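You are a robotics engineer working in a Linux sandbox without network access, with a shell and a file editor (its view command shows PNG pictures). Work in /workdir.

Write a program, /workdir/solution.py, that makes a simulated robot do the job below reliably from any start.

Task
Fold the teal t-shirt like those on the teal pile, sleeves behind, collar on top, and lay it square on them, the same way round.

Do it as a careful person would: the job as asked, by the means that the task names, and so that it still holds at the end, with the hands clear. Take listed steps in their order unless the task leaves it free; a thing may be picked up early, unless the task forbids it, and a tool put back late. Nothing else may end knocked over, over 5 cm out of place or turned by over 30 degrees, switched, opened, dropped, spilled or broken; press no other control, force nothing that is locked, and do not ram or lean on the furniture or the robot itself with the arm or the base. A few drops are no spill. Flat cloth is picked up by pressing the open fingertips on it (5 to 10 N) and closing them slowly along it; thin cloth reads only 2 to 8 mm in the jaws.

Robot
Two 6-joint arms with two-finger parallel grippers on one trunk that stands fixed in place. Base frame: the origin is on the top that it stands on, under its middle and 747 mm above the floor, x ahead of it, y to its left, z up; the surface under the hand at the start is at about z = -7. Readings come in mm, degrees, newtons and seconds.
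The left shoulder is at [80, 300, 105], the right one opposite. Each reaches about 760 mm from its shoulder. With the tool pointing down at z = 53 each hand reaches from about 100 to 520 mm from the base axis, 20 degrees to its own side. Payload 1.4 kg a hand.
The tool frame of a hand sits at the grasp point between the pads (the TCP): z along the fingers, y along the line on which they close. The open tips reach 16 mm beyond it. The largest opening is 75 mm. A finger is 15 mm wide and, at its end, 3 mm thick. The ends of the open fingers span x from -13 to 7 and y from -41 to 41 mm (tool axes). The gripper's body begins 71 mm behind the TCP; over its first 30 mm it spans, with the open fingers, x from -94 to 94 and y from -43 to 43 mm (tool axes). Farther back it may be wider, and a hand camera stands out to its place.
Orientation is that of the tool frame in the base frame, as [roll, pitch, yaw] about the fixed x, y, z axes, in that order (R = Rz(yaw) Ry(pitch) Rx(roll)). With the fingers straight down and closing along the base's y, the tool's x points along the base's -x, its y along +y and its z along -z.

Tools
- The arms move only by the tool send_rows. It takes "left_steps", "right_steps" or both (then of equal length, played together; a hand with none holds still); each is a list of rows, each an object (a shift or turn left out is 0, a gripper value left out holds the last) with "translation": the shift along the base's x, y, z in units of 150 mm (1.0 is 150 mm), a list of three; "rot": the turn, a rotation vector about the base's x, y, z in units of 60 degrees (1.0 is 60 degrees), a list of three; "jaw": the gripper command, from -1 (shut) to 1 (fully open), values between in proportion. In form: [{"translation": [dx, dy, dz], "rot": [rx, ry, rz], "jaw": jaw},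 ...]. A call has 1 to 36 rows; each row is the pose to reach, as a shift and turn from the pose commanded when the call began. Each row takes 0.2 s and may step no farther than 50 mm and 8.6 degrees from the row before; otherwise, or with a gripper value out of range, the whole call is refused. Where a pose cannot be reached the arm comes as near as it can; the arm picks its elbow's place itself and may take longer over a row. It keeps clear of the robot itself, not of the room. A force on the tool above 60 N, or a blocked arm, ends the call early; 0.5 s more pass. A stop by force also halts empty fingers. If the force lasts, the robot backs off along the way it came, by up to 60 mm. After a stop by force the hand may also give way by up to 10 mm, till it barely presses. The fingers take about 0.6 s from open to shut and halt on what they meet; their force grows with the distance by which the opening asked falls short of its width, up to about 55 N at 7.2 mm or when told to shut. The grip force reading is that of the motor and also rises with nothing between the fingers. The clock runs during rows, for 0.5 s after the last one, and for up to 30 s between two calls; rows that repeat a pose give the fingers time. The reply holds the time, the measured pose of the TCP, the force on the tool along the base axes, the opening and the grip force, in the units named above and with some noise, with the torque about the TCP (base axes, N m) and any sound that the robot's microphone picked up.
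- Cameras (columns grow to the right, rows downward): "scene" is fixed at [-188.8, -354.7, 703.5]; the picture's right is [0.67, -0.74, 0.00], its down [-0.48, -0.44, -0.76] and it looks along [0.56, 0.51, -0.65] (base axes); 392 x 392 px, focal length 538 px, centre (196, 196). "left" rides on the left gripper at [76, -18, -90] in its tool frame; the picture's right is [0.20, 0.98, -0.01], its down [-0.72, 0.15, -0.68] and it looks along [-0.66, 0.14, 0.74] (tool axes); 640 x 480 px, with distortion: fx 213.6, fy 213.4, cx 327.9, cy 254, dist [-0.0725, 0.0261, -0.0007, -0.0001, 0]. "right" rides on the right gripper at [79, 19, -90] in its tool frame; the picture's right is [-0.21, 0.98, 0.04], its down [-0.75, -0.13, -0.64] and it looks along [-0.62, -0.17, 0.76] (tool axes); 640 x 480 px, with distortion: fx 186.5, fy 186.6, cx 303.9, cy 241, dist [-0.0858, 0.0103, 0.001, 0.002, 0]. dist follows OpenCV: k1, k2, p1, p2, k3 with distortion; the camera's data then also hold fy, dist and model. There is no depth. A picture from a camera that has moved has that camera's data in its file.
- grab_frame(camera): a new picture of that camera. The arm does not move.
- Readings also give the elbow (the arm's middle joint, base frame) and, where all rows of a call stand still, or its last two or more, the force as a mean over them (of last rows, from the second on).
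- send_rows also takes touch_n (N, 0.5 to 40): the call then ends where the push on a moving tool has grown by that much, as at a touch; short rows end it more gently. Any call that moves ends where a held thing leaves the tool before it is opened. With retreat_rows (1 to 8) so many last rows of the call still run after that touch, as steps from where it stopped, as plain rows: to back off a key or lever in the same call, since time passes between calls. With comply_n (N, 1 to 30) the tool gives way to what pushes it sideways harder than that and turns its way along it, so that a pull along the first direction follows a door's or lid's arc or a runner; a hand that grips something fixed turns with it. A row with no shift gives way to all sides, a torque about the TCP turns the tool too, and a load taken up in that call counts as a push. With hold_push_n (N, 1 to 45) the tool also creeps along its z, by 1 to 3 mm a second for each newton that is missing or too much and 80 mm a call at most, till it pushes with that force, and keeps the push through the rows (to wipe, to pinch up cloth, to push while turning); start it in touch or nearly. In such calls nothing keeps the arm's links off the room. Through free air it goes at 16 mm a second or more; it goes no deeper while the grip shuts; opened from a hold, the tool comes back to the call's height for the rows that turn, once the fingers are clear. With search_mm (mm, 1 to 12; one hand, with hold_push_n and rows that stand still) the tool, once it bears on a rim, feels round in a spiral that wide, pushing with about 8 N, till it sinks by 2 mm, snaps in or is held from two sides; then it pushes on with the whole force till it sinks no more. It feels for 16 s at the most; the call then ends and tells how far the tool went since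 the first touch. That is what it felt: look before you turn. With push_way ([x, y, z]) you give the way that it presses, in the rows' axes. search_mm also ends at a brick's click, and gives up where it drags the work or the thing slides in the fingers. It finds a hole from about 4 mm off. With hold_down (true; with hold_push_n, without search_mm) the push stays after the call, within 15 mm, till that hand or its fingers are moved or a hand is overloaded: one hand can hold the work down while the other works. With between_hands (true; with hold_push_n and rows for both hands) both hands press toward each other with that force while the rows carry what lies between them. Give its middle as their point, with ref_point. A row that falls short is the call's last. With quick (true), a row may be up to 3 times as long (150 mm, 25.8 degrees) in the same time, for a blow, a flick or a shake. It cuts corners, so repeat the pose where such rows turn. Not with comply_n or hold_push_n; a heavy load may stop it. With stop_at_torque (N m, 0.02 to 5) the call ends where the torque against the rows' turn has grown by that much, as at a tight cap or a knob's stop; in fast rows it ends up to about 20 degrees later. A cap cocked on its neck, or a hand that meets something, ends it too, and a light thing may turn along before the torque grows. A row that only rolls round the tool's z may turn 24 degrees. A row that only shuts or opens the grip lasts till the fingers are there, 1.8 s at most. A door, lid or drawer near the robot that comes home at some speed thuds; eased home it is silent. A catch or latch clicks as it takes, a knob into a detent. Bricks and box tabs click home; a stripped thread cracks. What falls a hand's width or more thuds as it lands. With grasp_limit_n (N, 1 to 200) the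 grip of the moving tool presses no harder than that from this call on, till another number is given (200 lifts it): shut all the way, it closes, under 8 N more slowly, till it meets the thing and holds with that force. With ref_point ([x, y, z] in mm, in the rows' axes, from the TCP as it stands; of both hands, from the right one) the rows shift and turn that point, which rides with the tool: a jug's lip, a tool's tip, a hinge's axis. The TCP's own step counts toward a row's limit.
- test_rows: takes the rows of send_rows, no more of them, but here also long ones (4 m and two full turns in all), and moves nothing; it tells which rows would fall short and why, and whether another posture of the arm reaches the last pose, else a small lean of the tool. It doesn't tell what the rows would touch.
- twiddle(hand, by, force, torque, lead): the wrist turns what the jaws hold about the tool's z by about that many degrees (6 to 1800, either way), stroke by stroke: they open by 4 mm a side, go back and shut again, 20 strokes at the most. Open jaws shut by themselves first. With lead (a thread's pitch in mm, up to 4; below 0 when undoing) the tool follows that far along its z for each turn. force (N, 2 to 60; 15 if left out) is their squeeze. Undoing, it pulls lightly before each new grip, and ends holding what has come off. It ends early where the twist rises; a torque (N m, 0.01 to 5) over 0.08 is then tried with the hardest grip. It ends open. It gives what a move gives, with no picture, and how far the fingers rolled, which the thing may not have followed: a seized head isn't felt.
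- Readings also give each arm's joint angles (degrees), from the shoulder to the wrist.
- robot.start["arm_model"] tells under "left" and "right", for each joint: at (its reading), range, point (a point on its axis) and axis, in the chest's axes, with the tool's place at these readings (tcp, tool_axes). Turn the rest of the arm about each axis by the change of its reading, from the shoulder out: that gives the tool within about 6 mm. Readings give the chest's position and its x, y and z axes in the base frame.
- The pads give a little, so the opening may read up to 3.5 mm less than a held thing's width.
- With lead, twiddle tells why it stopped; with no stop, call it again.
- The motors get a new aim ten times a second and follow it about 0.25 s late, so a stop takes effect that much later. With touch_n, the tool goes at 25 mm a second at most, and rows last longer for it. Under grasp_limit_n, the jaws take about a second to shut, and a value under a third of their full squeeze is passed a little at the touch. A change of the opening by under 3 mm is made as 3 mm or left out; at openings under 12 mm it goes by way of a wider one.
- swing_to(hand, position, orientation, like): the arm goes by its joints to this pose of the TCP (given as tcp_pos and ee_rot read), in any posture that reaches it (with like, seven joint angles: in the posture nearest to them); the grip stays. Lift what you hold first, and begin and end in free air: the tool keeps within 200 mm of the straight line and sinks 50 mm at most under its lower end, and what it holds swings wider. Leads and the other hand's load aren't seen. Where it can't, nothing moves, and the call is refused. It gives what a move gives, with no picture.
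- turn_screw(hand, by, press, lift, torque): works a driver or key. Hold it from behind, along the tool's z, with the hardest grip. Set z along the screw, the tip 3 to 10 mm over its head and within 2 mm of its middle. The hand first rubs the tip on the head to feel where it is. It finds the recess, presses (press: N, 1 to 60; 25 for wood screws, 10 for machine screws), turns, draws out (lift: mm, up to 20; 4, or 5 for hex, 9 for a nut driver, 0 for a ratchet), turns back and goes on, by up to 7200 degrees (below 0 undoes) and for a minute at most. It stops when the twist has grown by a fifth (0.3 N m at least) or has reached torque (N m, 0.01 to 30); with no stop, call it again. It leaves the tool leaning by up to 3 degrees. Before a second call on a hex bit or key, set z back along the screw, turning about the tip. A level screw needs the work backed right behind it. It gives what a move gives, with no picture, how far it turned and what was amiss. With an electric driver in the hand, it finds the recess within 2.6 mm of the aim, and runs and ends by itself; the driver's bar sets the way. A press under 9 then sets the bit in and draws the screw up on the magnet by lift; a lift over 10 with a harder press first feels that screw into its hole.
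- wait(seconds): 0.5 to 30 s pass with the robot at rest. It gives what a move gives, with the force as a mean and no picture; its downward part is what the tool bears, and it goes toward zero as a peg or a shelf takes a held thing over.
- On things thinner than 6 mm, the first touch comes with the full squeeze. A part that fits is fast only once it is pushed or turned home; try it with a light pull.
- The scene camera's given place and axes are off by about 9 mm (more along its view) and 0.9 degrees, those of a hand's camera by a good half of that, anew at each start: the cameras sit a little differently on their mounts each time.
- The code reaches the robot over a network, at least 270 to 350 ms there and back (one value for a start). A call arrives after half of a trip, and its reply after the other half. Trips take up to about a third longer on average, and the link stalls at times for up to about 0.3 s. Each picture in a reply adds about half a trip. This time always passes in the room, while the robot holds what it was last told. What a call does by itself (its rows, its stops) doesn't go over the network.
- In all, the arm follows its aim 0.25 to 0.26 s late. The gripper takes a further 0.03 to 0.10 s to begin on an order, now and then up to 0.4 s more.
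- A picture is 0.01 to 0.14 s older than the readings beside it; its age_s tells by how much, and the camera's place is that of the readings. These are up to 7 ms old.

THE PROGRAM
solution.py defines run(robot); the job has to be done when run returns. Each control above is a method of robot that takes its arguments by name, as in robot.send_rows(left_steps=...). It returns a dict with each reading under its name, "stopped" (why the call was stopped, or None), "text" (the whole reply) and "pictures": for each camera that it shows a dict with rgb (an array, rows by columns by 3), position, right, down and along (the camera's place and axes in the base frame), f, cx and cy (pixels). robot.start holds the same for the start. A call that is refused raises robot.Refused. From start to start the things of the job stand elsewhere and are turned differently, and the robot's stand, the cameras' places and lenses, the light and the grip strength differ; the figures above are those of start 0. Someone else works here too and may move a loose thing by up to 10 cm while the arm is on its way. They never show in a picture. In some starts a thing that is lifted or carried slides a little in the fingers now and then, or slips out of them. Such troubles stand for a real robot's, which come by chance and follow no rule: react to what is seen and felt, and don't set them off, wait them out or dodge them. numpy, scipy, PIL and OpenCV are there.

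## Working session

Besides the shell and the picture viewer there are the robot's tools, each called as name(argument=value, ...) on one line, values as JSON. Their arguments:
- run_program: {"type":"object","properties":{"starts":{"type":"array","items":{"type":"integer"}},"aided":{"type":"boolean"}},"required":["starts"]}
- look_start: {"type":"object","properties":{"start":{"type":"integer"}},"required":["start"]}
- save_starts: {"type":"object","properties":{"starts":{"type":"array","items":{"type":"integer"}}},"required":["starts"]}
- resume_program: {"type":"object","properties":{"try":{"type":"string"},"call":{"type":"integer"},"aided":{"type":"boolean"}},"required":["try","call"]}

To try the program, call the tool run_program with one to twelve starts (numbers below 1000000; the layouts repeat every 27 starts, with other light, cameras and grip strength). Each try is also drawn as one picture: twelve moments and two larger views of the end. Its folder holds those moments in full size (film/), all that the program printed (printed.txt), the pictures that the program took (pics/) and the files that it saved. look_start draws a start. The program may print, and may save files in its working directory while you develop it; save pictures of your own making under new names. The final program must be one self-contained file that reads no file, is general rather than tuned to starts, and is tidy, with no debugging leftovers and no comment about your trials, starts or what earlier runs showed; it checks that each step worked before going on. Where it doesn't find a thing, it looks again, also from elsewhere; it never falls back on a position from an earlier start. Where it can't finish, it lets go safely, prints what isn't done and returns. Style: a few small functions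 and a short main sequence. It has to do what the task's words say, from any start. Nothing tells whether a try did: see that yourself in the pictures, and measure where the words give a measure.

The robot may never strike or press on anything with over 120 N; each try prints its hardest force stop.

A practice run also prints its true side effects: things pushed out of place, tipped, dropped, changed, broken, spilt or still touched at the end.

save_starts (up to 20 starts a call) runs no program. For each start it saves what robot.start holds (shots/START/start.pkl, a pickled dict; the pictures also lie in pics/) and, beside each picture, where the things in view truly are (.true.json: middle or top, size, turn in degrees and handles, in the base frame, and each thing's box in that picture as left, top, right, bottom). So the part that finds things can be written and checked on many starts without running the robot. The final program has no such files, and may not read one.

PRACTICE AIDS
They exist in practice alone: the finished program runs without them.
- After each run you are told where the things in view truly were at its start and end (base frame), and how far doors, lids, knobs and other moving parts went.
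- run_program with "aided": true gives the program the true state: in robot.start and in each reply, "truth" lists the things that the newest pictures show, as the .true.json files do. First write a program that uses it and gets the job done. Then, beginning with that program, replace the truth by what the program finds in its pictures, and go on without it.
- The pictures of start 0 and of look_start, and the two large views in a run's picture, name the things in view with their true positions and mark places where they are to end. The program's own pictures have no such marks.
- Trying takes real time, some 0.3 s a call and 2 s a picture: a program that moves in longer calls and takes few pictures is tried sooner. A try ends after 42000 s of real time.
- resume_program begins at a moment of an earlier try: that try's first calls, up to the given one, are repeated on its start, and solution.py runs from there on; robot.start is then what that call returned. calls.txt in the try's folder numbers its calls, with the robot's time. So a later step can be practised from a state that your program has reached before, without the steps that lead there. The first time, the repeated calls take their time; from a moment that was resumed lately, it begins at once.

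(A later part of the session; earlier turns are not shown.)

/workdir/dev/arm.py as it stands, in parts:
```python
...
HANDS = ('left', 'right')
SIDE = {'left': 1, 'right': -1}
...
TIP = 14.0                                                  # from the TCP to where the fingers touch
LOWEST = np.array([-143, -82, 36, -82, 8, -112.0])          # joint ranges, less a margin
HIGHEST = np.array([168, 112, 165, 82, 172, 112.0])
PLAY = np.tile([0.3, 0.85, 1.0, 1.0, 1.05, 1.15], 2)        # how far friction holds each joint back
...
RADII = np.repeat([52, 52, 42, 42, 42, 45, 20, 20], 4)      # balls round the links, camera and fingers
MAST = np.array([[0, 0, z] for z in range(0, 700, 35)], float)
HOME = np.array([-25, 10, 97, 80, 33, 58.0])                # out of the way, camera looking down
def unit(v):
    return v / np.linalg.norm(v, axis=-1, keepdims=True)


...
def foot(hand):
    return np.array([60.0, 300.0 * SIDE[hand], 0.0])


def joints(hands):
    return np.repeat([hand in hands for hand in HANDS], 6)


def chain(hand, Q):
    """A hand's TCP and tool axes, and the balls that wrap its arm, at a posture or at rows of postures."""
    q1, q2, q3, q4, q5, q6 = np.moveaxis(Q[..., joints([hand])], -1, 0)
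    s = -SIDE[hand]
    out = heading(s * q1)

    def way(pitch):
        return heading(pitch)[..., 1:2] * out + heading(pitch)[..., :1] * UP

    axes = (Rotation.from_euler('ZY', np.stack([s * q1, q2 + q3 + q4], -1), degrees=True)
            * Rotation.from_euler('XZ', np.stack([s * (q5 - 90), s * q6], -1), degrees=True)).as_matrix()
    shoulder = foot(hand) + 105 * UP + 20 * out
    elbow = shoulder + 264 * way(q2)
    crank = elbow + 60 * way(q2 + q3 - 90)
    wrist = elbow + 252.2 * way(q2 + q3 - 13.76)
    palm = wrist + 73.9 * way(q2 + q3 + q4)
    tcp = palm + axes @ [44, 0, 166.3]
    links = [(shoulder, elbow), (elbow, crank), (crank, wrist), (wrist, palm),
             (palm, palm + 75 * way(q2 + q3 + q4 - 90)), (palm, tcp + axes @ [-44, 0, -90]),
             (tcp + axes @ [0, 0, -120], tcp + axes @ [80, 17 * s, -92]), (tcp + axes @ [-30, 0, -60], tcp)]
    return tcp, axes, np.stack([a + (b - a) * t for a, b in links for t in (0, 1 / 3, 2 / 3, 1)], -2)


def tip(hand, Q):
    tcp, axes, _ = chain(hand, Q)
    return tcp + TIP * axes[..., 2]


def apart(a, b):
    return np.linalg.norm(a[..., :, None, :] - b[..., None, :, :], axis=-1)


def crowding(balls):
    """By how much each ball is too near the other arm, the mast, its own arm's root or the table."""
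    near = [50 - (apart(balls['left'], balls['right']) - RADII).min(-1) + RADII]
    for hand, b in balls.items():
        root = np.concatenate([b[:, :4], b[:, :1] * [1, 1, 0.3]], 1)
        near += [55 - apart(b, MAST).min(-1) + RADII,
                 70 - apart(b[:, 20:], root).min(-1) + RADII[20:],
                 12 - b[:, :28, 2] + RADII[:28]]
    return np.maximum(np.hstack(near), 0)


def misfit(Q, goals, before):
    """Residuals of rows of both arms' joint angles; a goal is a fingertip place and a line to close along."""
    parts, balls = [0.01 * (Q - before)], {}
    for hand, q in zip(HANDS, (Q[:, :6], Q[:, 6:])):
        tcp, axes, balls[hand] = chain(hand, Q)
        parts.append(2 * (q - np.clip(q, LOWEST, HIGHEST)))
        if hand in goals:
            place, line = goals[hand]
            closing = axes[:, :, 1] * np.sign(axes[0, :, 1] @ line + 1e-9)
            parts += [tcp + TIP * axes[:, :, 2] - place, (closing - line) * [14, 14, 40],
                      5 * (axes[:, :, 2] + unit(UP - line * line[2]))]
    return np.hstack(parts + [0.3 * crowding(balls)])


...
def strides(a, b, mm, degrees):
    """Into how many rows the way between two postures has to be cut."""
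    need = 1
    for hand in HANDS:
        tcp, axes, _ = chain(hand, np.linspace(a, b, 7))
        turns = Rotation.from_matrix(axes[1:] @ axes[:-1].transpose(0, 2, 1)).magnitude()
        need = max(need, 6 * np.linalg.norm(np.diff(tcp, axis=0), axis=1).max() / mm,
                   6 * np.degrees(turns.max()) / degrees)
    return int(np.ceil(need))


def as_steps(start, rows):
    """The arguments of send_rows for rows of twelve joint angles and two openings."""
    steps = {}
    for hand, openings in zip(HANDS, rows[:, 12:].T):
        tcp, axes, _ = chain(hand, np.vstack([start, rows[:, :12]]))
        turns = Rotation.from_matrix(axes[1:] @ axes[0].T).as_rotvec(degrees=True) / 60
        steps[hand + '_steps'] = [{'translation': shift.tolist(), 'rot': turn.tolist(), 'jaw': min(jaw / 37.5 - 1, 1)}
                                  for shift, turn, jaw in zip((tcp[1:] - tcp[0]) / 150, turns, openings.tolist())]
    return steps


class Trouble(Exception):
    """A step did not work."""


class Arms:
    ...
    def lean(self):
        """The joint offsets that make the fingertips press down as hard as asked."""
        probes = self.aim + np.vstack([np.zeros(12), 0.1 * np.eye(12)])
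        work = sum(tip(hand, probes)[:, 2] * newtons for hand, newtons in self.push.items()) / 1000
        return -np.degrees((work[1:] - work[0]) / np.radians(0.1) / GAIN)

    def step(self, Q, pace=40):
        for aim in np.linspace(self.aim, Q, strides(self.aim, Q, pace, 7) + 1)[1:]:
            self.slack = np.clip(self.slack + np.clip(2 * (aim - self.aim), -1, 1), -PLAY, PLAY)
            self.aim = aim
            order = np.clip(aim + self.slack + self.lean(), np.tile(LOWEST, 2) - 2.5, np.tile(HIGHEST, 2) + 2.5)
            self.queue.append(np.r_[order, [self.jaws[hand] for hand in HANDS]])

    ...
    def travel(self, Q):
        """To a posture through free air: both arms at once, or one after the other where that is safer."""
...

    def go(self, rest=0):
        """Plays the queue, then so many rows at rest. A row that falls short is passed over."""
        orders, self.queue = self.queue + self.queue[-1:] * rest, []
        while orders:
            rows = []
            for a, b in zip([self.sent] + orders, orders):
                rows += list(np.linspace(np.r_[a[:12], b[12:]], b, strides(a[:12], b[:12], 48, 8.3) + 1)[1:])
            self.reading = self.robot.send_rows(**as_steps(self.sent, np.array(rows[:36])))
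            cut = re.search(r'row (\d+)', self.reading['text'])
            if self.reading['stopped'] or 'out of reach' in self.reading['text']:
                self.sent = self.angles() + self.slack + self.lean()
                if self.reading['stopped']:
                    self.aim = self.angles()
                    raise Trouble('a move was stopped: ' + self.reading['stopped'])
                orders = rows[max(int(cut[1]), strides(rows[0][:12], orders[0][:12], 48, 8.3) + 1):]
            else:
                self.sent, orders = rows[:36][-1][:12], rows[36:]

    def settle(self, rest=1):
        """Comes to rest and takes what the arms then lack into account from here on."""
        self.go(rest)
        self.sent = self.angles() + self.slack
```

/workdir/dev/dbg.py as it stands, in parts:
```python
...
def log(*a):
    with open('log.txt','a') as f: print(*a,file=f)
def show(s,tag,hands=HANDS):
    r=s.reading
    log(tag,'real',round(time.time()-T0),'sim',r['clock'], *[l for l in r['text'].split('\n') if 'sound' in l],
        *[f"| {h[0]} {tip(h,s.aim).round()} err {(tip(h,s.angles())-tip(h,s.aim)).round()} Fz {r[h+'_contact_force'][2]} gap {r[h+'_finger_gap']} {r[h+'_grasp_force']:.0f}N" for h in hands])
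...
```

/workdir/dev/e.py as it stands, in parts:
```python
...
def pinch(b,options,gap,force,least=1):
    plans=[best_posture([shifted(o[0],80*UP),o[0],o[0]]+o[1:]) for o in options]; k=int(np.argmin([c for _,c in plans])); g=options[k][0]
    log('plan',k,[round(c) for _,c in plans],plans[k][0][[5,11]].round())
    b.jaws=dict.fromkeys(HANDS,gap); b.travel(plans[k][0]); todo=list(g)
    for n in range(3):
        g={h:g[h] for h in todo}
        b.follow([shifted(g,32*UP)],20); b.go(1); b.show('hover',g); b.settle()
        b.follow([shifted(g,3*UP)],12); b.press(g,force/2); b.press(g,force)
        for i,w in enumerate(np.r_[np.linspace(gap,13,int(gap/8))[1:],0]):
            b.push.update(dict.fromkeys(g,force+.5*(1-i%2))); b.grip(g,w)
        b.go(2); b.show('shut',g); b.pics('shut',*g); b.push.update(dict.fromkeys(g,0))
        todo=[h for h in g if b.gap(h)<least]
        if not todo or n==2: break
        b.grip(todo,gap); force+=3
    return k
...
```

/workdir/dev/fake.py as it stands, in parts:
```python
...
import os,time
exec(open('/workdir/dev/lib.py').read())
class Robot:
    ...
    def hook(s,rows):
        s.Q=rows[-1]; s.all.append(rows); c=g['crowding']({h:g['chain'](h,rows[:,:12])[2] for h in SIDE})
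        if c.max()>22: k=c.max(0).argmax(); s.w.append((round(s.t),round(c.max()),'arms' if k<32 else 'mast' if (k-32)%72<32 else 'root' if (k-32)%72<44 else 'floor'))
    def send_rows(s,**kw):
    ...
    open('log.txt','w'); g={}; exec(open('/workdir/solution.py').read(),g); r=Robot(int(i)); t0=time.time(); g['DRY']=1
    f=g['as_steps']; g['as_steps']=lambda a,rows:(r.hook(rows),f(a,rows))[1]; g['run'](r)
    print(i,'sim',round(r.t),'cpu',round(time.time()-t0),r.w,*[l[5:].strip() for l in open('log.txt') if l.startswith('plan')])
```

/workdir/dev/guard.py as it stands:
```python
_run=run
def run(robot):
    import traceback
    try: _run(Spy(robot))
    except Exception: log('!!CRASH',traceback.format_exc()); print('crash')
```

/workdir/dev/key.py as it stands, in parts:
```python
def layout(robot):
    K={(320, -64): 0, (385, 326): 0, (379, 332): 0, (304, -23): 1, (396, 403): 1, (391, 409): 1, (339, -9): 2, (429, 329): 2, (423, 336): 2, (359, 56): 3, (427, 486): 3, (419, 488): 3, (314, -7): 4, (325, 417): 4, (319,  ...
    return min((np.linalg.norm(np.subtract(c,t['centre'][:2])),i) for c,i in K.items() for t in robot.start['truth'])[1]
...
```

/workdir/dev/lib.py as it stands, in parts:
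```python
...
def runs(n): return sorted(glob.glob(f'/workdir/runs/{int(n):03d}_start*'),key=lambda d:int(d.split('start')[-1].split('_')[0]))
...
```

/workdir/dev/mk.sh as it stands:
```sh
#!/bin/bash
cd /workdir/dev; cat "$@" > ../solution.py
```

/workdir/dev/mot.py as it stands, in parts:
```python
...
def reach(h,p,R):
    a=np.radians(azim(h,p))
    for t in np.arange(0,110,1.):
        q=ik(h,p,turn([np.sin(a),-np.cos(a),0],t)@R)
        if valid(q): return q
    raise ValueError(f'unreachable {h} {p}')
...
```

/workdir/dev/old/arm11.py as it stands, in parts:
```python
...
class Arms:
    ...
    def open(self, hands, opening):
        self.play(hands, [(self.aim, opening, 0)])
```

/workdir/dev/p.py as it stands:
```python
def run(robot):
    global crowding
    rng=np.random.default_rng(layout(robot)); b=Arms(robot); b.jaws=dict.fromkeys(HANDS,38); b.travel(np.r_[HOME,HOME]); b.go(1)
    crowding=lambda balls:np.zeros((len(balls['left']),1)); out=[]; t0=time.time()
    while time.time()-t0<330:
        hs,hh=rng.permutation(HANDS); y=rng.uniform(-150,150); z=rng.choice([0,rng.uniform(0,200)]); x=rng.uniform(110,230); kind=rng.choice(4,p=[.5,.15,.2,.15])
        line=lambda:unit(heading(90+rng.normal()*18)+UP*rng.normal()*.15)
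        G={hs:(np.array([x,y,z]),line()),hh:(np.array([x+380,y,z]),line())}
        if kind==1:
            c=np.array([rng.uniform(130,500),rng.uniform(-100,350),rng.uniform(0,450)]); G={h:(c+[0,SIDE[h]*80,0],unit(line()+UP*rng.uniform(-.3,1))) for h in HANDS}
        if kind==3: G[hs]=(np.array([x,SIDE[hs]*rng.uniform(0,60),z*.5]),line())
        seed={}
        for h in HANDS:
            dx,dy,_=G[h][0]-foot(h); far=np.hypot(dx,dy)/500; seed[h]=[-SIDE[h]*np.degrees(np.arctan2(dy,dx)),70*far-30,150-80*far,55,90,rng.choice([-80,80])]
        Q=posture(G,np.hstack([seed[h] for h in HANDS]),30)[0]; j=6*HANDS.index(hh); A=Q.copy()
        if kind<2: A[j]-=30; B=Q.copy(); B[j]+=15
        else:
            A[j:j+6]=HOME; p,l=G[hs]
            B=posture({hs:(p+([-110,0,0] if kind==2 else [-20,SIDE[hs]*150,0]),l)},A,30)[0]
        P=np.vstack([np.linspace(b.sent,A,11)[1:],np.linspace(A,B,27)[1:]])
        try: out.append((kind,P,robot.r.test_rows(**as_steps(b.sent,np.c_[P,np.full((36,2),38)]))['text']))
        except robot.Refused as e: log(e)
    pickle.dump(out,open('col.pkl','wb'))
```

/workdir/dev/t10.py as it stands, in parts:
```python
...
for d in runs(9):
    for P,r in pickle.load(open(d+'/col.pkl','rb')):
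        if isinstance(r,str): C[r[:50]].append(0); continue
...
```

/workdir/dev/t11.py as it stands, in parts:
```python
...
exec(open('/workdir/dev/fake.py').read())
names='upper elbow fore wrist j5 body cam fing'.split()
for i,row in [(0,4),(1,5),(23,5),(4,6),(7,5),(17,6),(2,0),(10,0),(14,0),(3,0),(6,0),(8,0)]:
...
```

```bash
cd /workdir/dev && cat > t12.py <<'E'
exec(open('/workdir/dev/lib.py').read()); exec(open('/workdir/dev/arm.py').read())
import collections
names='upper elbow fore wrist j5 body cam fing'.split()
B=collections.defaultdict(list); free=[]
for d in runs(13):
    for kind,P,t in pickle.load(open(d+'/col.pkl','rb')):
        m=sorted((int(a),b,h,float(s)) for h,a,b,s in re.findall(r'(left|right) hand would[^(]*\(row (\d+): ([^;]*); short by ([\d.]+)',t))
        n=m[0][0]-1 if m else 36
        if m and n>10: B[m[0][1]].append((P[n-1],P[n],m[0][2],m[0][3],kind,d[-2:]))
        elif m: B['early '+m[0][1]].append((P[n-1],P[n],m[0][2],m[0][3],kind,d[-2:]))
        if n>12: free+=list(P[9:n-1][::-3])
free=np.array(free)
if __name__=='__main__':
  for k,v in B.items():
    print(k,len(v),collections.Counter(x[4] for x in v))
    if 'early' in k or 'joint' in k: continue
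    Q=np.array([x[0] for x in v]); a,b=chain('left',Q)[2],chain('right',Q)[2]; own=np.where(np.array([x[2]=='left' for x in v])[:,None,None],a,b)
    if 'other' in k: D=apart(a,b)-RADII-RADII[:,None]
    else:
        D=np.concatenate([apart(own,MAST).min(-1,keepdims=True).repeat(4,-1),np.where(np.arange(32)[:,None]>=20,apart(own,np.concatenate([own[:,:3],own[:,:1]*[1,1,.3]],1)),999)],-1)-RADII[:,None]
    R=collections.defaultdict(list)
    for x in D: i,j=np.unravel_index(x.argmin(),x.shape); R[tuple(sorted((names[i//4],names[j//4]))) if 'other' in k else (names[i//4],['mast','root'][j//4])].append(x.min())
    for n,x in R.items(): print('   ',n,len(x),np.percentile(x,[0,10,50,90,100]))
E
python3 t12.py
```

```text
the arm would meet the robot's body 74 Counter({2: 54, 3: 17, 1: 3})
    ('fore', 'mast') 6 [-9.7 -1.6 40.0 52.3 58.1]
    ('cam', 'mast') 41 [-9.9 -0.4 16.3 48.8 54.7]
    ('body', 'root') 7 [ 78.6  79.6  85.5  93.5  95.4]
    ('cam', 'root') 7 [ 41.8  42.2  65.4  88.0  89.4]
    ('fing', 'mast') 5 [ 47.6  51.7  63.7  65.2  65.3]
    ('wrist', 'mast') 3 [-35.2 -32.8 -23.2  -1.8   3.5]
    ('fing', 'root') 3 [ 78.7  79.4  82.2  88.7  90.4]
    ('j5', 'mast') 1 [ 54.1  54.1  54.1  54.1  54.1]
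    ('body', 'mast') 1 [-16.4 -16.4 -16.4 -16.4 -16.4]
early joint 6 at its end (1 is at the shoulder) 585 Counter({0: 293, 2: 117, 3: 103, 1: 72})
the arm would meet the other arm 275 Counter({0: 234, 1: 40, 2: 1})
    ('j5', 'j5') 8 [-34.7 -31.4 -16.5  -2.9  -2.1]
    ('fore', 'j5') 84 [-26.8 -19.1  -5.8  16.3  22.3]
    ('j5', 'upper') 117 [-35.9 -25.4  -3.1   7.8  20.9]
    ('elbow', 'j5') 34 [-14.6  -0.3  14.3  28.8  34.2]
    ('body', 'upper') 4 [ 11.3  11.7  17.3  23.7  24.4]
    ('body', 'j5') 11 [-25.9 -24.6 -18.8  15.8  24.8]
    ('body', 'fore') 2 [ 17.7  18.8  23.4  28.0  29.1]
    ('body', 'elbow') 1 [ 24.7  24.7  24.7  24.7  24.7]
    ('cam', 'fore') 3 [ 12.8  13.2  14.9  20.4  21.8]
    ('cam', 'upper') 2 [ 2.3  2.3  2.4  2.6  2.6]
    ('j5', 'wrist') 6 [-17.4 -15.3  -3.2   1.6   3.3]
    ('body', 'cam') 1 [-11.1 -11.1 -11.1 -11.1 -11.1]
    ('cam', 'j5') 2 [-26.7 -21.0   1.6  24.2  29.8]
early the arm would meet the robot's body 78 Counter({0: 51, 2: 22, 1: 4, 3: 1})
joint 6 at its end (1 is at the shoulder) 1 Counter({1: 1})
early the arm would meet the other arm 8 Counter({1: 8})
early joint 4 at its end (1 is at the shoulder) 251 Counter({0: 173, 1: 78})
early joint 3 at its end (1 is at the shoulder) 80 Counter({0: 52, 3: 15, 2: 13})
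early the arm can't take that pose from this posture 59 Counter({0: 56, 1: 3})
early joint 3, 6 at its end (1 is at the shoulder) 100 Counter({0: 43, 3: 42, 2: 14, 1: 1})
early joint 4, 6 at its end (1 is at the shoulder) 1 Counter({1: 1})
```

```bash
cd /workdir/dev && cat > t13.py <<'E'
__name__='x'; exec(open('/workdir/dev/t12.py').read())
n=0
for kind,P,t in pickle.load(open(runs(13)[0]+'/col.pkl','rb')):
    m=re.search(r'(left|right) hand would[^(]*\(row (\d+): (joint [346][^;]*);([^;]*)',t)
    if m and n<8:
        n+=1; k=int(m[2])-1; A=chain(m[1],np.vstack([np.r_[HOME,HOME],P[k]]))[1]; print(m[1],k,m[3][:9],m[4],P[k][joints([m[1]])].round(),round(np.degrees(Rotation.from_matrix(A[1]@A[0].T).magnitude())))
v=B['the arm would meet the other arm']; Q=np.array([x[0] for x in v]); a,b=chain('left',Q)[2],chain('right',Q)[2]; D=(apart(a,b)-RADII-RADII[:,None]).min((1,2))
for h in HANDS:
  for mv in HANDS:
    s=[i for i,x in enumerate(v) if x[2]==h and abs(x[1]-x[0])[joints([mv])].max()>.1]
    if s: print(h,'moving',mv,len(s),np.percentile(D[s],[0,10,50,90,100]),np.percentile([v[i][3] for i in s],[0,50,100]))
for x in B["the arm would meet the robot's body"][::3]: print(x[5],x[4],x[2],x[0][joints([x[2]])].round(),tip(x[2],x[0]).round(),x[3])
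E
python3 t13.py
```

```text
right 8 joint 6 a  short by 6.0 mm and 161.0 degrees [ 56.0 -27.0 112.0  83.0  69.0 -50.0] 174
left 7 joint 4 a  short by 40.0 mm and 328.0 degrees [  8.0  61.0  48.0  70.0 120.0 -78.0] 179
right 7 joint 6 a  short by 25.0 mm and 183.0 degrees [ 54.0  26.0  84.0  68.0  79.0 -54.0] 171
left 9 joint 4 a  short by 28.0 mm and 334.0 degrees [ 25.0   3.0  65.0  86.0  79.0 -76.0] 166
left 6 joint 6 a  short by 13.0 mm and 160.0 degrees [ 48.0  -3.0 114.0  58.0  84.0 -61.0] 166
left 7 joint 6 a  short by 12.0 mm and 159.0 degrees [ 57.0   1.0 114.0  65.0  79.0 -69.0] 157
left 7 joint 4 a  short by 51.0 mm and 327.0 degrees [ 20.0  50.0  48.0  58.0 124.0 -79.0] 163
right 21 joint 6 a  short by 10.0 mm and 211.0 degrees [ 38.0  42.0  36.0  58.0  16.0 -49.0] 180
left moving left 123 [-35.9 -20.5  -1.4  18.1  29.8] [  3.0  12.0  21.0]
right moving right 152 [-34.7 -23.5  -3.0  18.2  34.2] [  3.0  11.0  22.0]
t0 2 left [ 88.0  35.0  83.0  72.0  89.0  94.0] [ 27.0 -72.0   8.0] 6.0
t0 3 left [ 54.0 -22.0 146.0  57.0  92.0  59.0] [ 110.0  175.0    7.0] 6.0
t0 2 right [ 87.0  11.0  89.0  82.0  97.0  58.0] [ 60.0  -9.0 127.0] 3.0
t0 2 right [  81.0   14.0  115.0   52.0   90.0   91.0] [ 65.0  15.0   0.0] 4.0
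t0 2 right [  73.0   13.0  116.0   53.0   92.0   58.0] [108.0 -26.0   0.0] 3.0
t0 2 left [  79.0    4.0  125.0   49.0   88.0   62.0] [ 64.0  40.0  10.0] 6.0
t0 2 right [  70.0    5.0  134.0   36.0   69.0  112.0] [63.0  1.0 -4.0] 5.0
t0 2 right [  89.0    7.0   83.0   82.0  124.0   73.0] [ 131.0   17.0  180.0] 3.0
t0 2 left [  76.0   12.0  119.0   49.0   83.0  107.0] [ 71.0 -17.0  -0.0] 4.0
t3 3 left [ 49.0 -17.0 145.0  60.0  95.0  63.0] [ 120.0  198.0    3.0] 4.0
t3 3 right [ 40.0 -34.0 152.0  57.0  83.0  32.0] [ 111.0 -200.0   11.0] 5.0
t3 2 left [ 84.0   3.0  95.0  76.0  89.0  88.0] [ 45.0 -15.0 144.0] 4.0
t3 2 left [  79.0    8.0  101.0   80.0   93.0   70.0] [ 76.0  45.0  95.0] 6.0
t9 2 right [ 79.0  -2.0 127.0  51.0  86.0  58.0] [ 59.0 -51.0  27.0] 3.0
t9 1 left [ 103.0    8.0   95.0   82.0  139.0   75.0] [ 107.0    6.0  151.0] 3.0
t9 2 right [ 83.0 -10.0 140.0  42.0  88.0  82.0] [ 39.0 -69.0   0.0] 6.0
t9 2 right [  79.0    6.0  124.0   51.0   90.0   69.0] [ 66.0 -45.0   0.0] 4.0
t9 3 right [ 49.0 -31.0 143.0  65.0  85.0  31.0] [ 102.0 -192.0   43.0] 7.0
t9 2 left [  73.0    8.0  120.0   45.0   88.0   76.0] [102.0  -9.0  12.0] 8.0
14 2 right [ 66.0 -14.0 149.0  48.0  70.0 111.0] [ 39.0 -98.0   1.0] 6.0
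14 3 left [ 53.0 -32.0 153.0  49.0  87.0  69.0] [ 111.0  151.0    4.0] 8.0
14 2 left [  82.0   11.0  122.0   28.0   88.0   86.0] [ 62.0 -73.0   0.0] 4.0
14 2 left [  82.0   44.0   69.0   70.0   89.0  102.0] [  73.0 -149.0    0.0] 5.0
14 2 left [  73.0   20.0  109.0   65.0   95.0   76.0] [112.0  39.0  -0.0] 7.0
14 2 right [ 82.0  26.0  83.0  76.0  96.0  49.0] [ 93.0  32.0  64.0] 7.0
```

```bash
cd /workdir/dev && python3 - <<'E'
s=open('p.py').read()
s=s.replace("        try: out.append((kind,P,robot.r.test_rows(**as_steps(b.sent,np.c_[P,np.full((36,2),38)]))['text']))","""        S=as_steps(b.sent,np.c_[P,np.full((36,2),38)])
        for rows in S.values():
            for r0,r1 in zip(rows,rows[1:]):
                v=np.array(r1['rot']); w=v-6*unit(v+1e-9)
                if np.linalg.norm(w-r0['rot'])<np.linalg.norm(v-r0['rot']): r1['rot']=w.tolist()
        try: out.append((kind,P,robot.r.test_rows(**S)['text']))""").replace("layout(robot))","layout(robot)+100)").replace("<330","<420").replace("b.travel(np.r_[HOME,HOME])","b.travel(np.tile([-20,0,100,60,90,0.],2))")
open('p.py','w').write(s)
E
./mk.sh arm.py dbg.py key.py p.py guard.py
```

```text
(no output)
```

run_program(starts=[0,9,3,14], aided=true)

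```text
start 0: the program ran to its end; ended at 357 s after 935 calls; force stops 0; side effects: none; picture: runs/014_start0/film.png
truly, at the start (base frame, mm): teal t-shirt middle [320.0, -64.0, -5.0], its own corners (two of the hem, then the upper outer ends) [[555.0, -226.0, -6.0], [548.0, 107.0, -5.0], [201.0, 186.0, -5.0], [210.0, -318.0, -5.0]], the middle of its top edge [117.0, -68.0, -6.0], 100% lying open; folded teal t-shirt middle [379.0, 332.0, 22.0]; folded teal t-shirt middle [385.0, 326.0, 2.0]
truly, at the end (base frame, mm): teal t-shirt middle [320.0, -64.0, -5.0], its own corners (two of the hem, then the upper outer ends) [[555.0, -226.0, -6.0], [548.0, 107.0, -5.0], [201.0, 186.0, -5.0], [210.0, -318.0, -5.0]], the middle of its top edge [117.0, -68.0, -6.0], 100% lying open; folded teal t-shirt middle [379.0, 332.0, 22.0]; folded teal t-shirt middle [385.0, 326.0, 2.0]

start 9: the program ran to its end; ended at 354 s after 948 calls; force stops 0; side effects: none; picture: runs/014_start9/film.png
truly, at the start (base frame, mm): teal t-shirt middle [392.0, -12.0, -2.0], its own corners (two of the hem, then the upper outer ends) [[638.0, -156.0, -2.0], [607.0, 175.0, -2.0], [254.0, 229.0, -1.0], [301.0, -273.0, -1.0]], the middle of its top edge [190.0, -30.0, -2.0], 100% lying open; folded teal t-shirt middle [357.0, 432.0, 26.0]; folded teal t-shirt middle [366.0, 433.0, 6.0]
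truly, at the end (base frame, mm): teal t-shirt middle [392.0, -12.0, -2.0], its own corners (two of the hem, then the upper outer ends) [[638.0, -156.0, -2.0], [607.0, 175.0, -2.0], [254.0, 229.0, -1.0], [301.0, -273.0, -1.0]], the middle of its top edge [190.0, -30.0, -2.0], 100% lying open; folded teal t-shirt middle [357.0, 432.0, 26.0]; folded teal t-shirt middle [366.0, 433.0, 6.0]

start 3: the program ran to its end; ended at 333 s after 991 calls; force stops 0; side effects: none; picture: runs/014_start3/film.png
truly, at the start (base frame, mm): teal t-shirt middle [359.0, 56.0, 1.0], its own corners (two of the hem, then the upper outer ends) [[618.0, -64.0, 1.0], [556.0, 263.0, 1.0], [200.0, 283.0, 2.0], [294.0, -213.0, 2.0]], the middle of its top edge [160.0, 18.0, 1.0], 100% lying open; folded teal t-shirt middle [419.0, 488.0, 29.0]; folded teal t-shirt middle [427.0, 486.0, 9.0]
truly, at the end (base frame, mm): teal t-shirt middle [359.0, 56.0, 1.0], its own corners (two of the hem, then the upper outer ends) [[618.0, -64.0, 1.0], [556.0, 263.0, 1.0], [200.0, 283.0, 2.0], [294.0, -213.0, 2.0]], the middle of its top edge [160.0, 18.0, 1.0], 100% lying open; folded teal t-shirt middle [419.0, 488.0, 29.0]; folded teal t-shirt middle [427.0, 486.0, 9.0]

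start 14: the program ran to its end; ended at 344 s after 950 calls; force stops 0; side effects: none; picture: runs/014_start14/film.png
truly, at the start (base frame, mm): teal t-shirt middle [357.0, 45.0, -5.0], its own corners (two of the hem, then the upper outer ends) [[615.0, -77.0, -6.0], [555.0, 251.0, -5.0], [199.0, 272.0, -5.0], [291.0, -224.0, -5.0]], the middle of its top edge [158.0, 8.0, -6.0], 100% lying open; folded teal t-shirt middle [386.0, 462.0, 23.0]; folded teal t-shirt middle [394.0, 459.0, 3.0]
truly, at the end (base frame, mm): teal t-shirt middle [357.0, 45.0, -5.0], its own corners (two of the hem, then the upper outer ends) [[615.0, -77.0, -6.0], [555.0, 251.0, -5.0], [199.0, 272.0, -5.0], [291.0, -224.0, -5.0]], the middle of its top edge [158.0, 8.0, -6.0], 100% lying open; folded teal t-shirt middle [386.0, 462.0, 23.0]; folded teal t-shirt middle [394.0, 459.0, 3.0]
```

```bash
cd /workdir/dev && sed -i 's/for d in runs(13):/for d in runs(13)+runs(14):/' t12.py && cat > t14.py <<'E'
__name__='x'; exec(open('/workdir/dev/t12.py').read())
print({k:len(v) for k,v in B.items()})
def frames(hand,Q):
    q1,q2,q3,q4,q5,q6=Q[:,joints([hand])].T; s=-SIDE[hand]; R=lambda a,v:Rotation.from_euler(a,v[:,None],degrees=True).as_matrix()
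    F=[]; A=R('z',s*q1); p=foot(hand)+A@[20,0,105]
    for a,v,off in [('y',q2,[0,0,264]),('y',q3,[-60,0,245]),('y',q4,[0,0,73.9]),('x',s*(q5-90),[0,0,0]),('z',s*q6,[44,0,166.3])]:
        A=A@R(a,v); F.append((p,A*[1,s,1])); p=p+A@off
    assert abs(p-chain(hand,Q)[0]).max()<.3
    return F
L=[0,1,1,2,2,3,4,4,4]
X0=np.array([[0,0,0,0,0,264,45],[0,0,0,-60,0,20,45],[-60,0,20,-60,0,245,40],[0,0,0,-40,0,74,40],[-40,0,74,-80,0,74,35],[0,0,0,0,0,70,40],[44,0,46,124,17,74,20],[10,0,100,44,0,170,20],[0,-45,85,0,45,85,25]],float)
def balls(F,X,n=6):
    t=np.linspace(0,1,n)[:,None]
    return np.concatenate([F[l][0][:,None]+np.einsum('nij,kj->nki',F[l][1],x[:3]*(1-t)+x[3:6]*t) for l,x in zip(L,X)],1),np.repeat(X[:,6],n)
def clear(FF,X,arg=False):
    (a,r),(b,_)=balls(FF[0],X),balls(FF[1],X)
    D=np.sqrt(np.maximum((a*a).sum(2)[:,:,None]+(b*b).sum(2)[:,None]-2*a@b.transpose(0,2,1),0))-r-r[:,None]
    return D if arg else D.min((1,2))
v=B['the arm would meet the other arm']; Q=np.array([x[0]*.7+x[1]*.3 for x in v]); FB=[frames(h,Q) for h in HANDS]
c=clear([frames(h,free[::3]) for h in HANDS],X0); Qf=free[::3][c<70][::2]; FF=[frames(h,Qf) for h in HANDS]; print(len(Qf))
def res(x): X=x.reshape(-1,7); return np.r_[clear(FB,X),np.minimum(clear(FF,X),0),(x-X0.ravel())*.4]
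if len(sys.argv)>1:
  o=least_squares(res,X0.ravel(),loss='soft_l1',f_scale=8,max_nfev=25,diff_step=None,x_scale=10); X=o.x.reshape(-1,7); print(X.round()); np.save('X.npy',X)
  print(np.percentile(clear(FB,X0),[0,2,10,50,90,98,100]),np.percentile(clear(FB,X),[0,2,10,50,90,98,100]),np.percentile(clear(FF,X),[0,1,5]))
  print(collections.Counter(tuple(sorted(int(i)//6 for i in np.unravel_index(x.argmin(),x.shape))) for x in clear(FB,X,1)))
E
time python3 t14.py 1
```

```text
{"the arm would meet the robot's body": 579, 'early joint 6 at its end (1 is at the shoulder)': 585, 'the arm would meet the other arm': 1897, "early the arm would meet the robot's body": 214, 'joint 6 at its end (1 is at the shoulder)': 1, 'early the arm would meet the other arm': 30, 'early joint 4 at its end (1 is at the shoulder)': 253, 'early joint 3 at its end (1 is at the shoulder)': 80, "early the arm can't take that pose from this posture": 59, 'early joint 3, 6 at its end (1 is at the shoulder)': 100, 'early joint 4, 6 at its end (1 is at the shoulder)': 1}
1607
[[ -4.0 -18.0   5.0   6.0  -8.0 239.0  50.0]
 [ 23.0   5.0 -19.0 -51.0  40.0  32.0  46.0]
 [-59.0  -9.0  24.0 -61.0  -4.0 245.0  43.0]
 [  2.0  12.0  -8.0 -19.0  -8.0  67.0  42.0]
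 [-35.0  -4.0  67.0 -59.0  -2.0  68.0  42.0]
 [  3.0   3.0 -10.0  -0.0   4.0  68.0  29.0]
 [ 39.0 -11.0  57.0 134.0  19.0  56.0  13.0]
 [ 15.0  -8.0  99.0  46.0   0.0 183.0  18.0]
 [-12.0 -17.0 100.0 -18.0  17.0  99.0  37.0]]
[-33.3 -25.3 -18.4   2.6  26.6  33.4  58.5] [-37.3  -9.4  -5.4   0.1   5.4   9.0  33.7] [-18.2   0.7   5.7]
Counter({(1, 4): 867, (2, 4): 237, (0, 4): 203, (4, 4): 65, (3, 4): 65, (3, 6): 54, (1, 2): 53, (1, 6): 49, (2, 6): 43, (1, 8): 41, (1, 3): 39, (4, 8): 35, (4, 6): 27, (4, 5): 24, (2, 8): 20, (0, 8): 16, (8, 8): 8, (1, 5): 8, (3, 8): 7, (5, 8): 7, (6, 8): 5, (2, 2): 5, (5, 6): 3, (7, 8): 3, (6, 6): 2, (2, 3): 2, (6, 7): 2, (0, 7): 2, (3, 3): 1, (0, 6): 1, (0, 3): 1, (2, 5): 1, (1, 7): 1})
real	1m39.779s
user	1m13.117s
sys	0m28.615s
```

```bash
cd /workdir/dev && cat > t15.py <<'E'
import sys; sys.argv=sys.argv[:1]; exec(open('/workdir/dev/t14.py').read())
L=[0,1,1,2,4,4,4]
X0=np.array([[0,0,0,0,0,245,58],[-50,-40,30,-50,40,30,46],[-60,0,25,-60,0,245,48],[0,0,0,-55,0,68,43],[0,0,0,-5,0,100,42],[40,0,57,132,17,60,15],[15,0,100,44,0,175,20]],float)
def mk(x):
    X=x.reshape(-1,7).copy(); X[:,1]=0; X[[0,2,3,4,6],4]=0; X[1,:3]=X[1,3:6]*[1,-1,1]; return X
def res(x): X=mk(x); return np.r_[clear(FB,X),np.minimum(clear(FF,X),0),(x-X0.ravel())*.4]
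o=least_squares(res,X0.ravel(),loss='soft_l1',f_scale=8,max_nfev=14,x_scale=10); X=mk(o.x); print(X.round()); np.save('X.npy',X)
print(np.percentile(clear(FB,X0),[0,2,10,50,90,98,100]),np.percentile(clear(FB,X),[0,2,10,50,90,98,100]),np.percentile(clear(FF,X),[0,1,5]))
v=B["the arm would meet the robot's body"]
fr=lambda Q,h:balls(frames(h,Q),X)[0]*[1,SIDE[h],1]
PB=np.vstack([fr(np.array([x[0]*.6+x[1]*.4 for x in v if x[2]==h]),h) for h in HANDS]); r=np.repeat(X[:,6],6); S=np.hstack([[x[5] for x in v if x[2]==h] for h in HANDS])
Y0=np.array([[0,0,0,0,0,40,55],[0,0,60,0,0,130,35],[0,0,130,-60,0,500,22],[60,220,0,60,380,0,35],[60,300,0,80,300,105,50]],float)
def cl(P,Y,arg=0):
    t=np.linspace(0,1,8)[:,None]; C=np.vstack([y[:3]*(1-t)+y[3:6]*t for y in Y]); D=(apart(P[:,12:],C)-np.repeat(Y[:,6],8)-r[12:,None]); own=apart(P[:,12:],P[:,:6])-r[:6]-r[12:,None]; own[:,:18]=999
    D=np.concatenate([D,own],2); return D if arg else D.min((1,2))
PF=np.vstack([fr(free[::3],h) for h in HANDS]); PF=PF[cl(PF,Y0)<40][::2]
o=least_squares(lambda y:np.r_[cl(PB,y.reshape(-1,7)),np.minimum(cl(PF,y.reshape(-1,7)),0),(y-Y0.ravel())*.3],Y0.ravel(),loss='soft_l1',f_scale=8,max_nfev=20,x_scale=10); Y=o.x.reshape(-1,7); print(Y.round())
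D=cl(PB,Y,1); R=collections.defaultdict(list)
for x,s in zip(D,S): i,j=np.unravel_index(x.argmin(),x.shape); R[int(i//6+2),int(j//8)].append(x.min())
for n,x in sorted(R.items()): print('   ',n,len(x),np.percentile(x,[0,10,50,90,100]))
print(np.percentile(cl(PF,Y),[0,1,5]))
E
time python3 t15.py
```

```text
{"the arm would meet the robot's body": 579, 'early joint 6 at its end (1 is at the shoulder)': 585, 'the arm would meet the other arm': 1897, "early the arm would meet the robot's body": 214, 'joint 6 at its end (1 is at the shoulder)': 1, 'early the arm would meet the other arm': 30, 'early joint 4 at its end (1 is at the shoulder)': 253, 'early joint 3 at its end (1 is at the shoulder)': 80, "early the arm can't take that pose from this posture": 59, 'early joint 3, 6 at its end (1 is at the shoulder)': 100, 'early joint 4, 6 at its end (1 is at the shoulder)': 1}
1607
[[  3.0   0.0  19.0  10.0   0.0 232.0  43.0]
 [-46.0 -30.0  23.0 -46.0  30.0  23.0  57.0]
 [-55.0   0.0  24.0 -64.0   0.0 253.0  39.0]
 [ 19.0   0.0  -7.0 -58.0   0.0  69.0  42.0]
 [  2.0   0.0  -0.0 -27.0   0.0 106.0  37.0]
 [ 34.0   0.0  52.0 136.0  15.0  58.0  12.0]
 [ 29.0   0.0  98.0  23.0   0.0 160.0  37.0]]
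[-28.5 -21.4 -14.7  -1.3   7.2  13.0  34.0] [-28.1 -12.5  -7.5   0.0   8.3  13.1  20.9] [-18.3  -2.7   4.0]
[[ -25.0   -2.0   -2.0  -37.0   -4.0   11.0   78.0]
 [  -7.0   -5.0   65.0  -34.0    2.0  136.0   32.0]
 [ -21.0    3.0  121.0 -139.0    6.0  478.0   24.0]
 [  66.0  211.0   37.0   60.0  380.0   -0.0   31.0]
 [  60.0  300.0    0.0   78.0  275.0  104.0   47.0]]
    (2, 2) 7 [ -4.9  -3.6  -1.3  41.9 102.2]
    (3, 1) 2 [-1.7 -1.0  1.6  4.1  4.8]
    (3, 2) 29 [-12.6  -8.0  -1.3   4.6   7.3]
    (4, 0) 92 [ -9.0  -6.1   0.3   9.9 101.7]
    (4, 1) 45 [-16.2 -11.0   1.2  12.0  16.1]
    (4, 2) 22 [-13.7  -8.9   1.0   6.6  16.6]
    (4, 3) 91 [-15.3  -8.9   2.5   8.4  14.3]
    (4, 4) 16 [-2.0 -0.6  0.9  8.6 11.4]
    (5, 0) 1 [ 82.9  82.9  82.9  82.9  82.9]
    (5, 1) 73 [-8.2 -5.0 -0.5  4.1 46.9]
    (5, 2) 32 [-6.6 -1.3  1.7  4.6  8.5]
    (5, 4) 2 [-12.1 -11.8 -10.7  -9.6  -9.3]
    (6, 0) 78 [-15.5  -8.6  -0.2  10.8  96.1]
    (6, 1) 4 [  1.7   3.8   9.5  11.8  12.5]
    (6, 3) 78 [-21.4  -9.9  -1.2   5.3   9.3]
    (6, 4) 7 [-9.8 -7.2 -3.4  5.9 10.4]
[-15.7  -1.7   3.7]
real	1m16.896s
user	1m10.669s
sys	0m8.846s
```

```bash
cd /workdir/dev && python3 - <<'E'
s=open('arm.py').read()
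a=s.index("RADII = "); b=s.index("HOME = ")
s=s[:a]+'''LINKS = [(2, [20, 0, 105]), (1, [0, 0, 264]), (1, [-60, 0, 245]),       # each joint's axis and the link after it
         (1, [0, 0, 73.9]), (0, [0, 0, 0]), (2, [44, 0, 166.3])]
HULL = [(1, [0, 0, 20], [10, 0, 232], 46), (2, [-46, -30, 23], [-46, 30, 23], 57),      # link, from, to, radius
        (2, [-55, 0, 24], [-64, 0, 253], 42), (3, [19, 0, -7], [-58, 0, 69], 42),
        (5, [0, 0, 0], [-20, 0, 100], 37), (5, [34, 0, 52], [130, 17, 66], 18), (5, [29, 0, 98], [30, 0, 160], 35)]
RADII = np.repeat([radius for *_, radius in HULL], 5)
STAND = np.vstack([np.linspace(a, b, 8) for a, b in [                   # balls round the mast and the arms' feet
    ([-25, 0, 0, 78], [-20, 0, 130, 32]), ([-20, 0, 130, 28], [-100, 0, 480, 40]),
    ([65, 210, 20, 35], [65, 390, 20, 35]), ([65, -210, 20, 35], [65, -390, 20, 35]),
    ([60, 300, 0, 50], [75, 290, 110, 55]), ([60, -300, 0, 50], [75, -290, 110, 55])]])
'''+s[b:]
a=s.index("    q1, q2, q3"); b=s.index("def tip(")
s=s[:a]+'''    s = -SIDE[hand]
    angles = (Q[..., joints([hand])] - [0, 0, 0, 0, 90, 0]) * [s, 1, 1, 1, s, s]
    place, axes, frames = foot(hand), np.eye(3), []
    for (axis, link), angle in zip(LINKS, np.moveaxis(angles, -1, 0)):
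        axes = axes @ Rotation.from_rotvec(np.multiply.outer(angle, np.eye(3)[axis]), degrees=True).as_matrix()
        frames.append((place[..., None, :], np.swapaxes(axes * [1, s, 1], -1, -2)))
        place = place + axes @ link
    return place, axes, np.concatenate([frames[k][0] + np.linspace(a, b, 5) @ frames[k][1] for k, a, b, _ in HULL], -2)


'''+s[b:]
a=s.index("def crowding"); b=s.index("def misfit")
s=s[:a]+'''def crowding(balls):
    """By how much each ball is too near the other arm, the robot's stand, its own upper arm or the table."""
    room = [(apart(balls['left'], balls['right']) - RADII).min(-1) - RADII]
    for b in balls.values():
        room += [(apart(b[:, 5:], STAND[:, :3]) - STAND[:, 3]).min(-1) - RADII[5:],
                 apart(b[:, 25:], b[:, :5]).min(-1) - RADII[0] - RADII[25:], b[:, :30, 2] - RADII[:30] + 25]
    return np.maximum(35 - np.hstack(room), 0)


'''+s[b:]
s=s.replace("    for hand, q in zip(HANDS, (Q[:, :6], Q[:, 6:])):\n        tcp, axes, balls[hand] = chain(hand, Q)\n        parts.append(2 * (q - np.clip(q, LOWEST, HIGHEST)))\n","    for hand in HANDS:\n        tcp, axes, balls[hand] = chain(hand, Q)\n")
s=s.replace("[0.01 * (Q - before)], {}","[0.01 * (Q - before), 2 * (Q - np.clip(Q, LOWEST, HIGHEST))], {}")
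s=s.replace("np.array([-143, -82, 36, -82, 8, -112.0])  ","np.tile([-143, -82, 36, -82, 8, -112.0], 2)").replace("np.array([168, 112, 165, 82, 172, 112.0])  ","np.tile([168, 112, 165, 82, 172, 112.0], 2)").replace("np.tile(LOWEST, 2)","LOWEST").replace("np.tile(HIGHEST, 2)","HIGHEST")
a=s.index("    def go("); b=s.index("    def settle")
s=s[:a]+'''    def go(self, rest=0):
        """Plays the queue, then so many rows at rest. A row that falls short is passed over."""
        orders, self.queue = self.queue + self.queue[-1:] * rest, []
        while orders:
            cuts = [np.linspace(np.r_[a[:12], b[12:]], b, strides(a[:12], b[:12], 48, 8.3) + 1)[1:]
                    for a, b in zip([self.sent] + orders, orders)]
            rows = np.vstack(cuts)
            steps = as_steps(self.sent, rows[:36])
            self.reading, done = self.robot.send_rows(**steps), len(steps['left_steps'])
            self.sent = rows[done - 1, :12]
            if self.reading['stopped']:
                self.aim = self.sent = self.angles()
                raise Trouble('a move was stopped: ' + self.reading['stopped'])
            short = re.search(r'out of reach.*?row (\\d+)', self.reading['text'])
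            if short:
                self.sent, done = self.angles() + self.slack + self.lean(), max(int(short[1]), len(cuts[0]))
            orders = list(rows[done:])

'''+s[b:]
a=s.index("def as_steps"); b=s.index("class Trouble")
s=s[:a]+'''def as_steps(start, rows):
    """The arguments of send_rows for rows of twelve joint angles and two openings, short of half a turn."""
    steps, count = {}, len(rows)
    for hand, openings in zip(HANDS, rows[:, 12:].T):
        tcp, axes, _ = chain(hand, np.vstack([start, rows[:, :12]]))
        turns = Rotation.from_matrix(axes[1:] @ axes[0].T).as_rotvec(degrees=True)
        count = min(count, np.cumprod(np.linalg.norm(turns, axis=1) < 165).sum())
        steps[hand] = [{'translation': shift.tolist(), 'rot': turn.tolist(), 'jaw': min(jaw / 37.5 - 1, 1)}
                       for shift, turn, jaw in zip((tcp[1:] - tcp[0]) / 150, turns / 60, openings.tolist())]
    return {hand + '_steps': steps[hand][:count] for hand in HANDS}


'''+s[b:]
open('arm.py','w').write(s)
s=open('fake.py').read()
s=s.replace("(r.hook(rows),f(a,rows))[1]","(r.hook(rows[:len(f(a,rows)['left_steps'])]),f(a,rows))[1]").replace("c.max()>22","c.max()>20").replace("'arms' if k<32 else 'mast' if (k-32)%72<32 else 'root' if (k-32)%72<44 else 'floor'","'arms' if k<35 else 'stand' if (k-35)%70<30 else 'root' if (k-35)%70<40 else 'floor'")
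open('fake.py','w').write(s)
s=open('e.py').read()
s=s.replace("plans[k][0][[5,11]].round())","plans[k][0][[5,11]].round().astype(int))")
s=s.replace("b.show('hover',g);","b.show('hover',g); log('plan',*[(round(np.degrees(np.arccos(min(1,abs(chain(h,b.aim)[1][:,1]@g[h][1]))))),round(np.degrees(np.arccos(-chain(h,b.aim)[1][2,2])))) for h in g]);")
open('e.py','w').write(s)
E
./mk.sh arm.py dbg.py key.py e.py guard.py; python3 fake.py 0 1 2 4 7 8 10 11 15 17 22 26 3 6 9 14 19 20; grep -A20 CRASH /tmp/fk/log.txt
```

```text
crash
0 sim 0 cpu 0 []
crash
1 sim 0 cpu 0 []
crash
2 sim 0 cpu 0 []
crash
4 sim 0 cpu 0 []
crash
7 sim 0 cpu 0 []
crash
8 sim 0 cpu 0 []
crash
10 sim 0 cpu 0 []
crash
11 sim 0 cpu 0 []
crash
15 sim 0 cpu 0 []
crash
17 sim 0 cpu 0 []
crash
22 sim 0 cpu 0 []
crash
26 sim 0 cpu 0 []
crash
3 sim 0 cpu 0 []
crash
6 sim 0 cpu 0 []
crash
9 sim 0 cpu 0 []
crash
14 sim 0 cpu 0 []
crash
19 sim 0 cpu 0 []
crash
20 sim 0 cpu 0 []
!!CRASH Traceback (most recent call last):
  File "<string>", line 355, in run
  File "<string>", line 335, in run
  File "<string>", line 275, in away
  File "<string>", line 196, in travel
  File "<string>", line 178, in step
    return _wrapfunc(a, 'clip', a_min, a_max, out=out, **kwargs)
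    return bound(*args, **kwds)
    return um.clip(a, min, max, out=out, **kwargs)
           ~~~~~~~^^^^^^^^^^^^^^^^^^^^^^^^^^^^^^^^
ValueError: operands could not be broadcast together with shapes (12,) (12,) (6,) 
```

```bash
cd /workdir/dev && sed -i 's/^LOWEST = .*/LOWEST = np.tile([-143, -82, 36, -82, 8, -112], 2)          # joint ranges, less a margin/; s/^HIGHEST = .*/HIGHEST = np.tile([168, 112, 165, 82, 172, 112], 2)/' arm.py; ./mk.sh arm.py dbg.py key.py e.py guard.py; python3 fake.py 0 1 2 4 7 8 10 11 15 17 22 26 3 6 9 14 19 20; grep -A20 CRASH /tmp/fk/log.txt
```

```text
0 sim 127 cpu 6 [] 0 [78, 132] [ 29  82] (1, 28) (1, 4) 1 [93, 68] [ 79  25] (0, 18) (1, 18) fraction 0.0 0 [135] [ 68  52] (0, 14) (1, 13)
1 sim 158 cpu 6 [] 0 [56, 120] [ 28  75] (0, 12) (0, 8) 0 [76, 77] [  37 -101] (1, 33) (0, 1) fraction 0.5 slide 0 0 [151] [ 73  54] (1, 12) (1, 15) slide 0
2 sim 133 cpu 5 [] 0 [66, 164] [ 21 -96] (0, 21) (1, 10) 1 [126, 59] [ 73  27] (0, 20) (0, 15) fraction 0.0 0 [148] [ 43  67] (1, 13) (0, 11)
4 sim 159 cpu 6 [] 0 [44, 142] [ 28  71] (0, 10) (0, 8) 0 [80, 92] [  38 -107] (1, 33) (0, 1) fraction 0.3 slide 0 0 [164] [ 75  48] (1, 5) (2, 19) slide 0
7 sim 169 cpu 7 [(105, 21, 'stand')] 0 [101, 109] [ 27  82] (1, 19) (1, 12) 1 [102, 61] [ 75  29] (0, 13) (0, 7) fraction 0.4 slide 0 0 [685] [-25 -15] (10, 24) (1, 30) slide 0
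8 sim 160 cpu 6 [] 1 [134, 123] [-86  19] (0, 22) (3, 15) 0 [40, 152] [ 32  65] (0, 10) (0, 0) fraction 0.5 slide 0 0 [155] [ 76  38] (1, 1) (3, 21) slide 0
10 sim 155 cpu 6 [] 0 [44, 107] [ 31  67] (0, 13) (0, 2) 0 [56, 109] [  39 -112] (2, 33) (0, 1) fraction 0.6 slide 0 0 [157] [ 76  44] (1, 4) (2, 19) slide 0
11 sim 138 cpu 6 [] 0 [115, 204] [ 31  66] (2, 34) (1, 2) 1 [137, 60] [-94  20] (0, 15) (0, 7) fraction 0.0 0 [505] [-18 -31] (3, 41) (5, 13)
15 sim 159 cpu 6 [] 0 [43, 133] [ 30  70] (0, 7) (1, 1) 0 [77, 88] [  40 -104] (1, 29) (0, 1) fraction 0.6 slide 0 0 [157] [ 72  45] (1, 4) (4, 26) slide 0
17 sim 127 cpu 6 [] 0 [114, 120] [ 26  82] (0, 17) (0, 15) 1 [113, 83] [ 75  28] (0, 13) (0, 8) fraction 0.0 0 [154] [ 46  69] (3, 24) (1, 2)
22 sim 151 cpu 6 [] 0 [112, 140] [ 40  48] (1, 31) (0, 0) 0 [37, 152] [ 32  63] (0, 11) (0, 2) fraction 0.4 slide 0 0 [158] [ 77  39] (1, 1) (2, 19) slide 0
26 sim 154 cpu 7 [] 0 [69, 130] [ 27  79] (0, 10) (0, 9) 1 [111, 77] [ 79  28] (0, 11) (1, 8) fraction 0.8 slide 0 0 [167] [ 49  66] (4, 29) (1, 6) slide 0
3 sim 158 cpu 7 [] 0 [153, 157] [ 35  41] (2, 40) (0, 0) 0 [53, 179] [  30 -112] (0, 21) (2, 4) fraction 0.8 slide 1 0 [153] [ 72  31] (0, 10) (1, 9) slide 0
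6 sim 140 cpu 6 [] 0 [122, 227] [ 45  37] (2, 32) (0, 0) 0 [33, 249] [ 35  54] (0, 4) (0, 3) fraction 0.6 slide 0 0 [159] [ 86  29] (2, 0) (2, 16) slide 0
9 sim 174 cpu 7 [] 0 [60, 309] [  25 -110] (1, 28) (0, 0) 1 [174, 98] [-99  17] (2, 35) (4, 20) fraction 0.8 slide 0 0 [152] [ 58  38] (0, 11) (1, 12) slide 0
14 sim 171 cpu 7 [] 1 [162, 147] [-89  17] (1, 33) (4, 29) 0 [49, 187] [  30 -112] (0, 20) (1, 2) fraction 0.7 slide 0 0 [150] [ 72  32] (0, 11) (1, 9) slide 0
19 sim 168 cpu 7 [] 0 [66, 134] [  24 -100] (0, 19) (0, 1) 1 [99, 67] [ 77  26] (1, 20) (1, 17) fraction 0.8 slide 0 0 [145] [ 48  67] (1, 16) (0, 10) slide 0
20 sim 160 cpu 7 [] 1 [131, 61] [ 76  28] (0, 9) (0, 7) 0 [82, 89] [ 27  82] (0, 14) (0, 13) fraction 0.4 slide 0 0 [163] [ 55  75] (2, 21) (2, 5) slide 0
```

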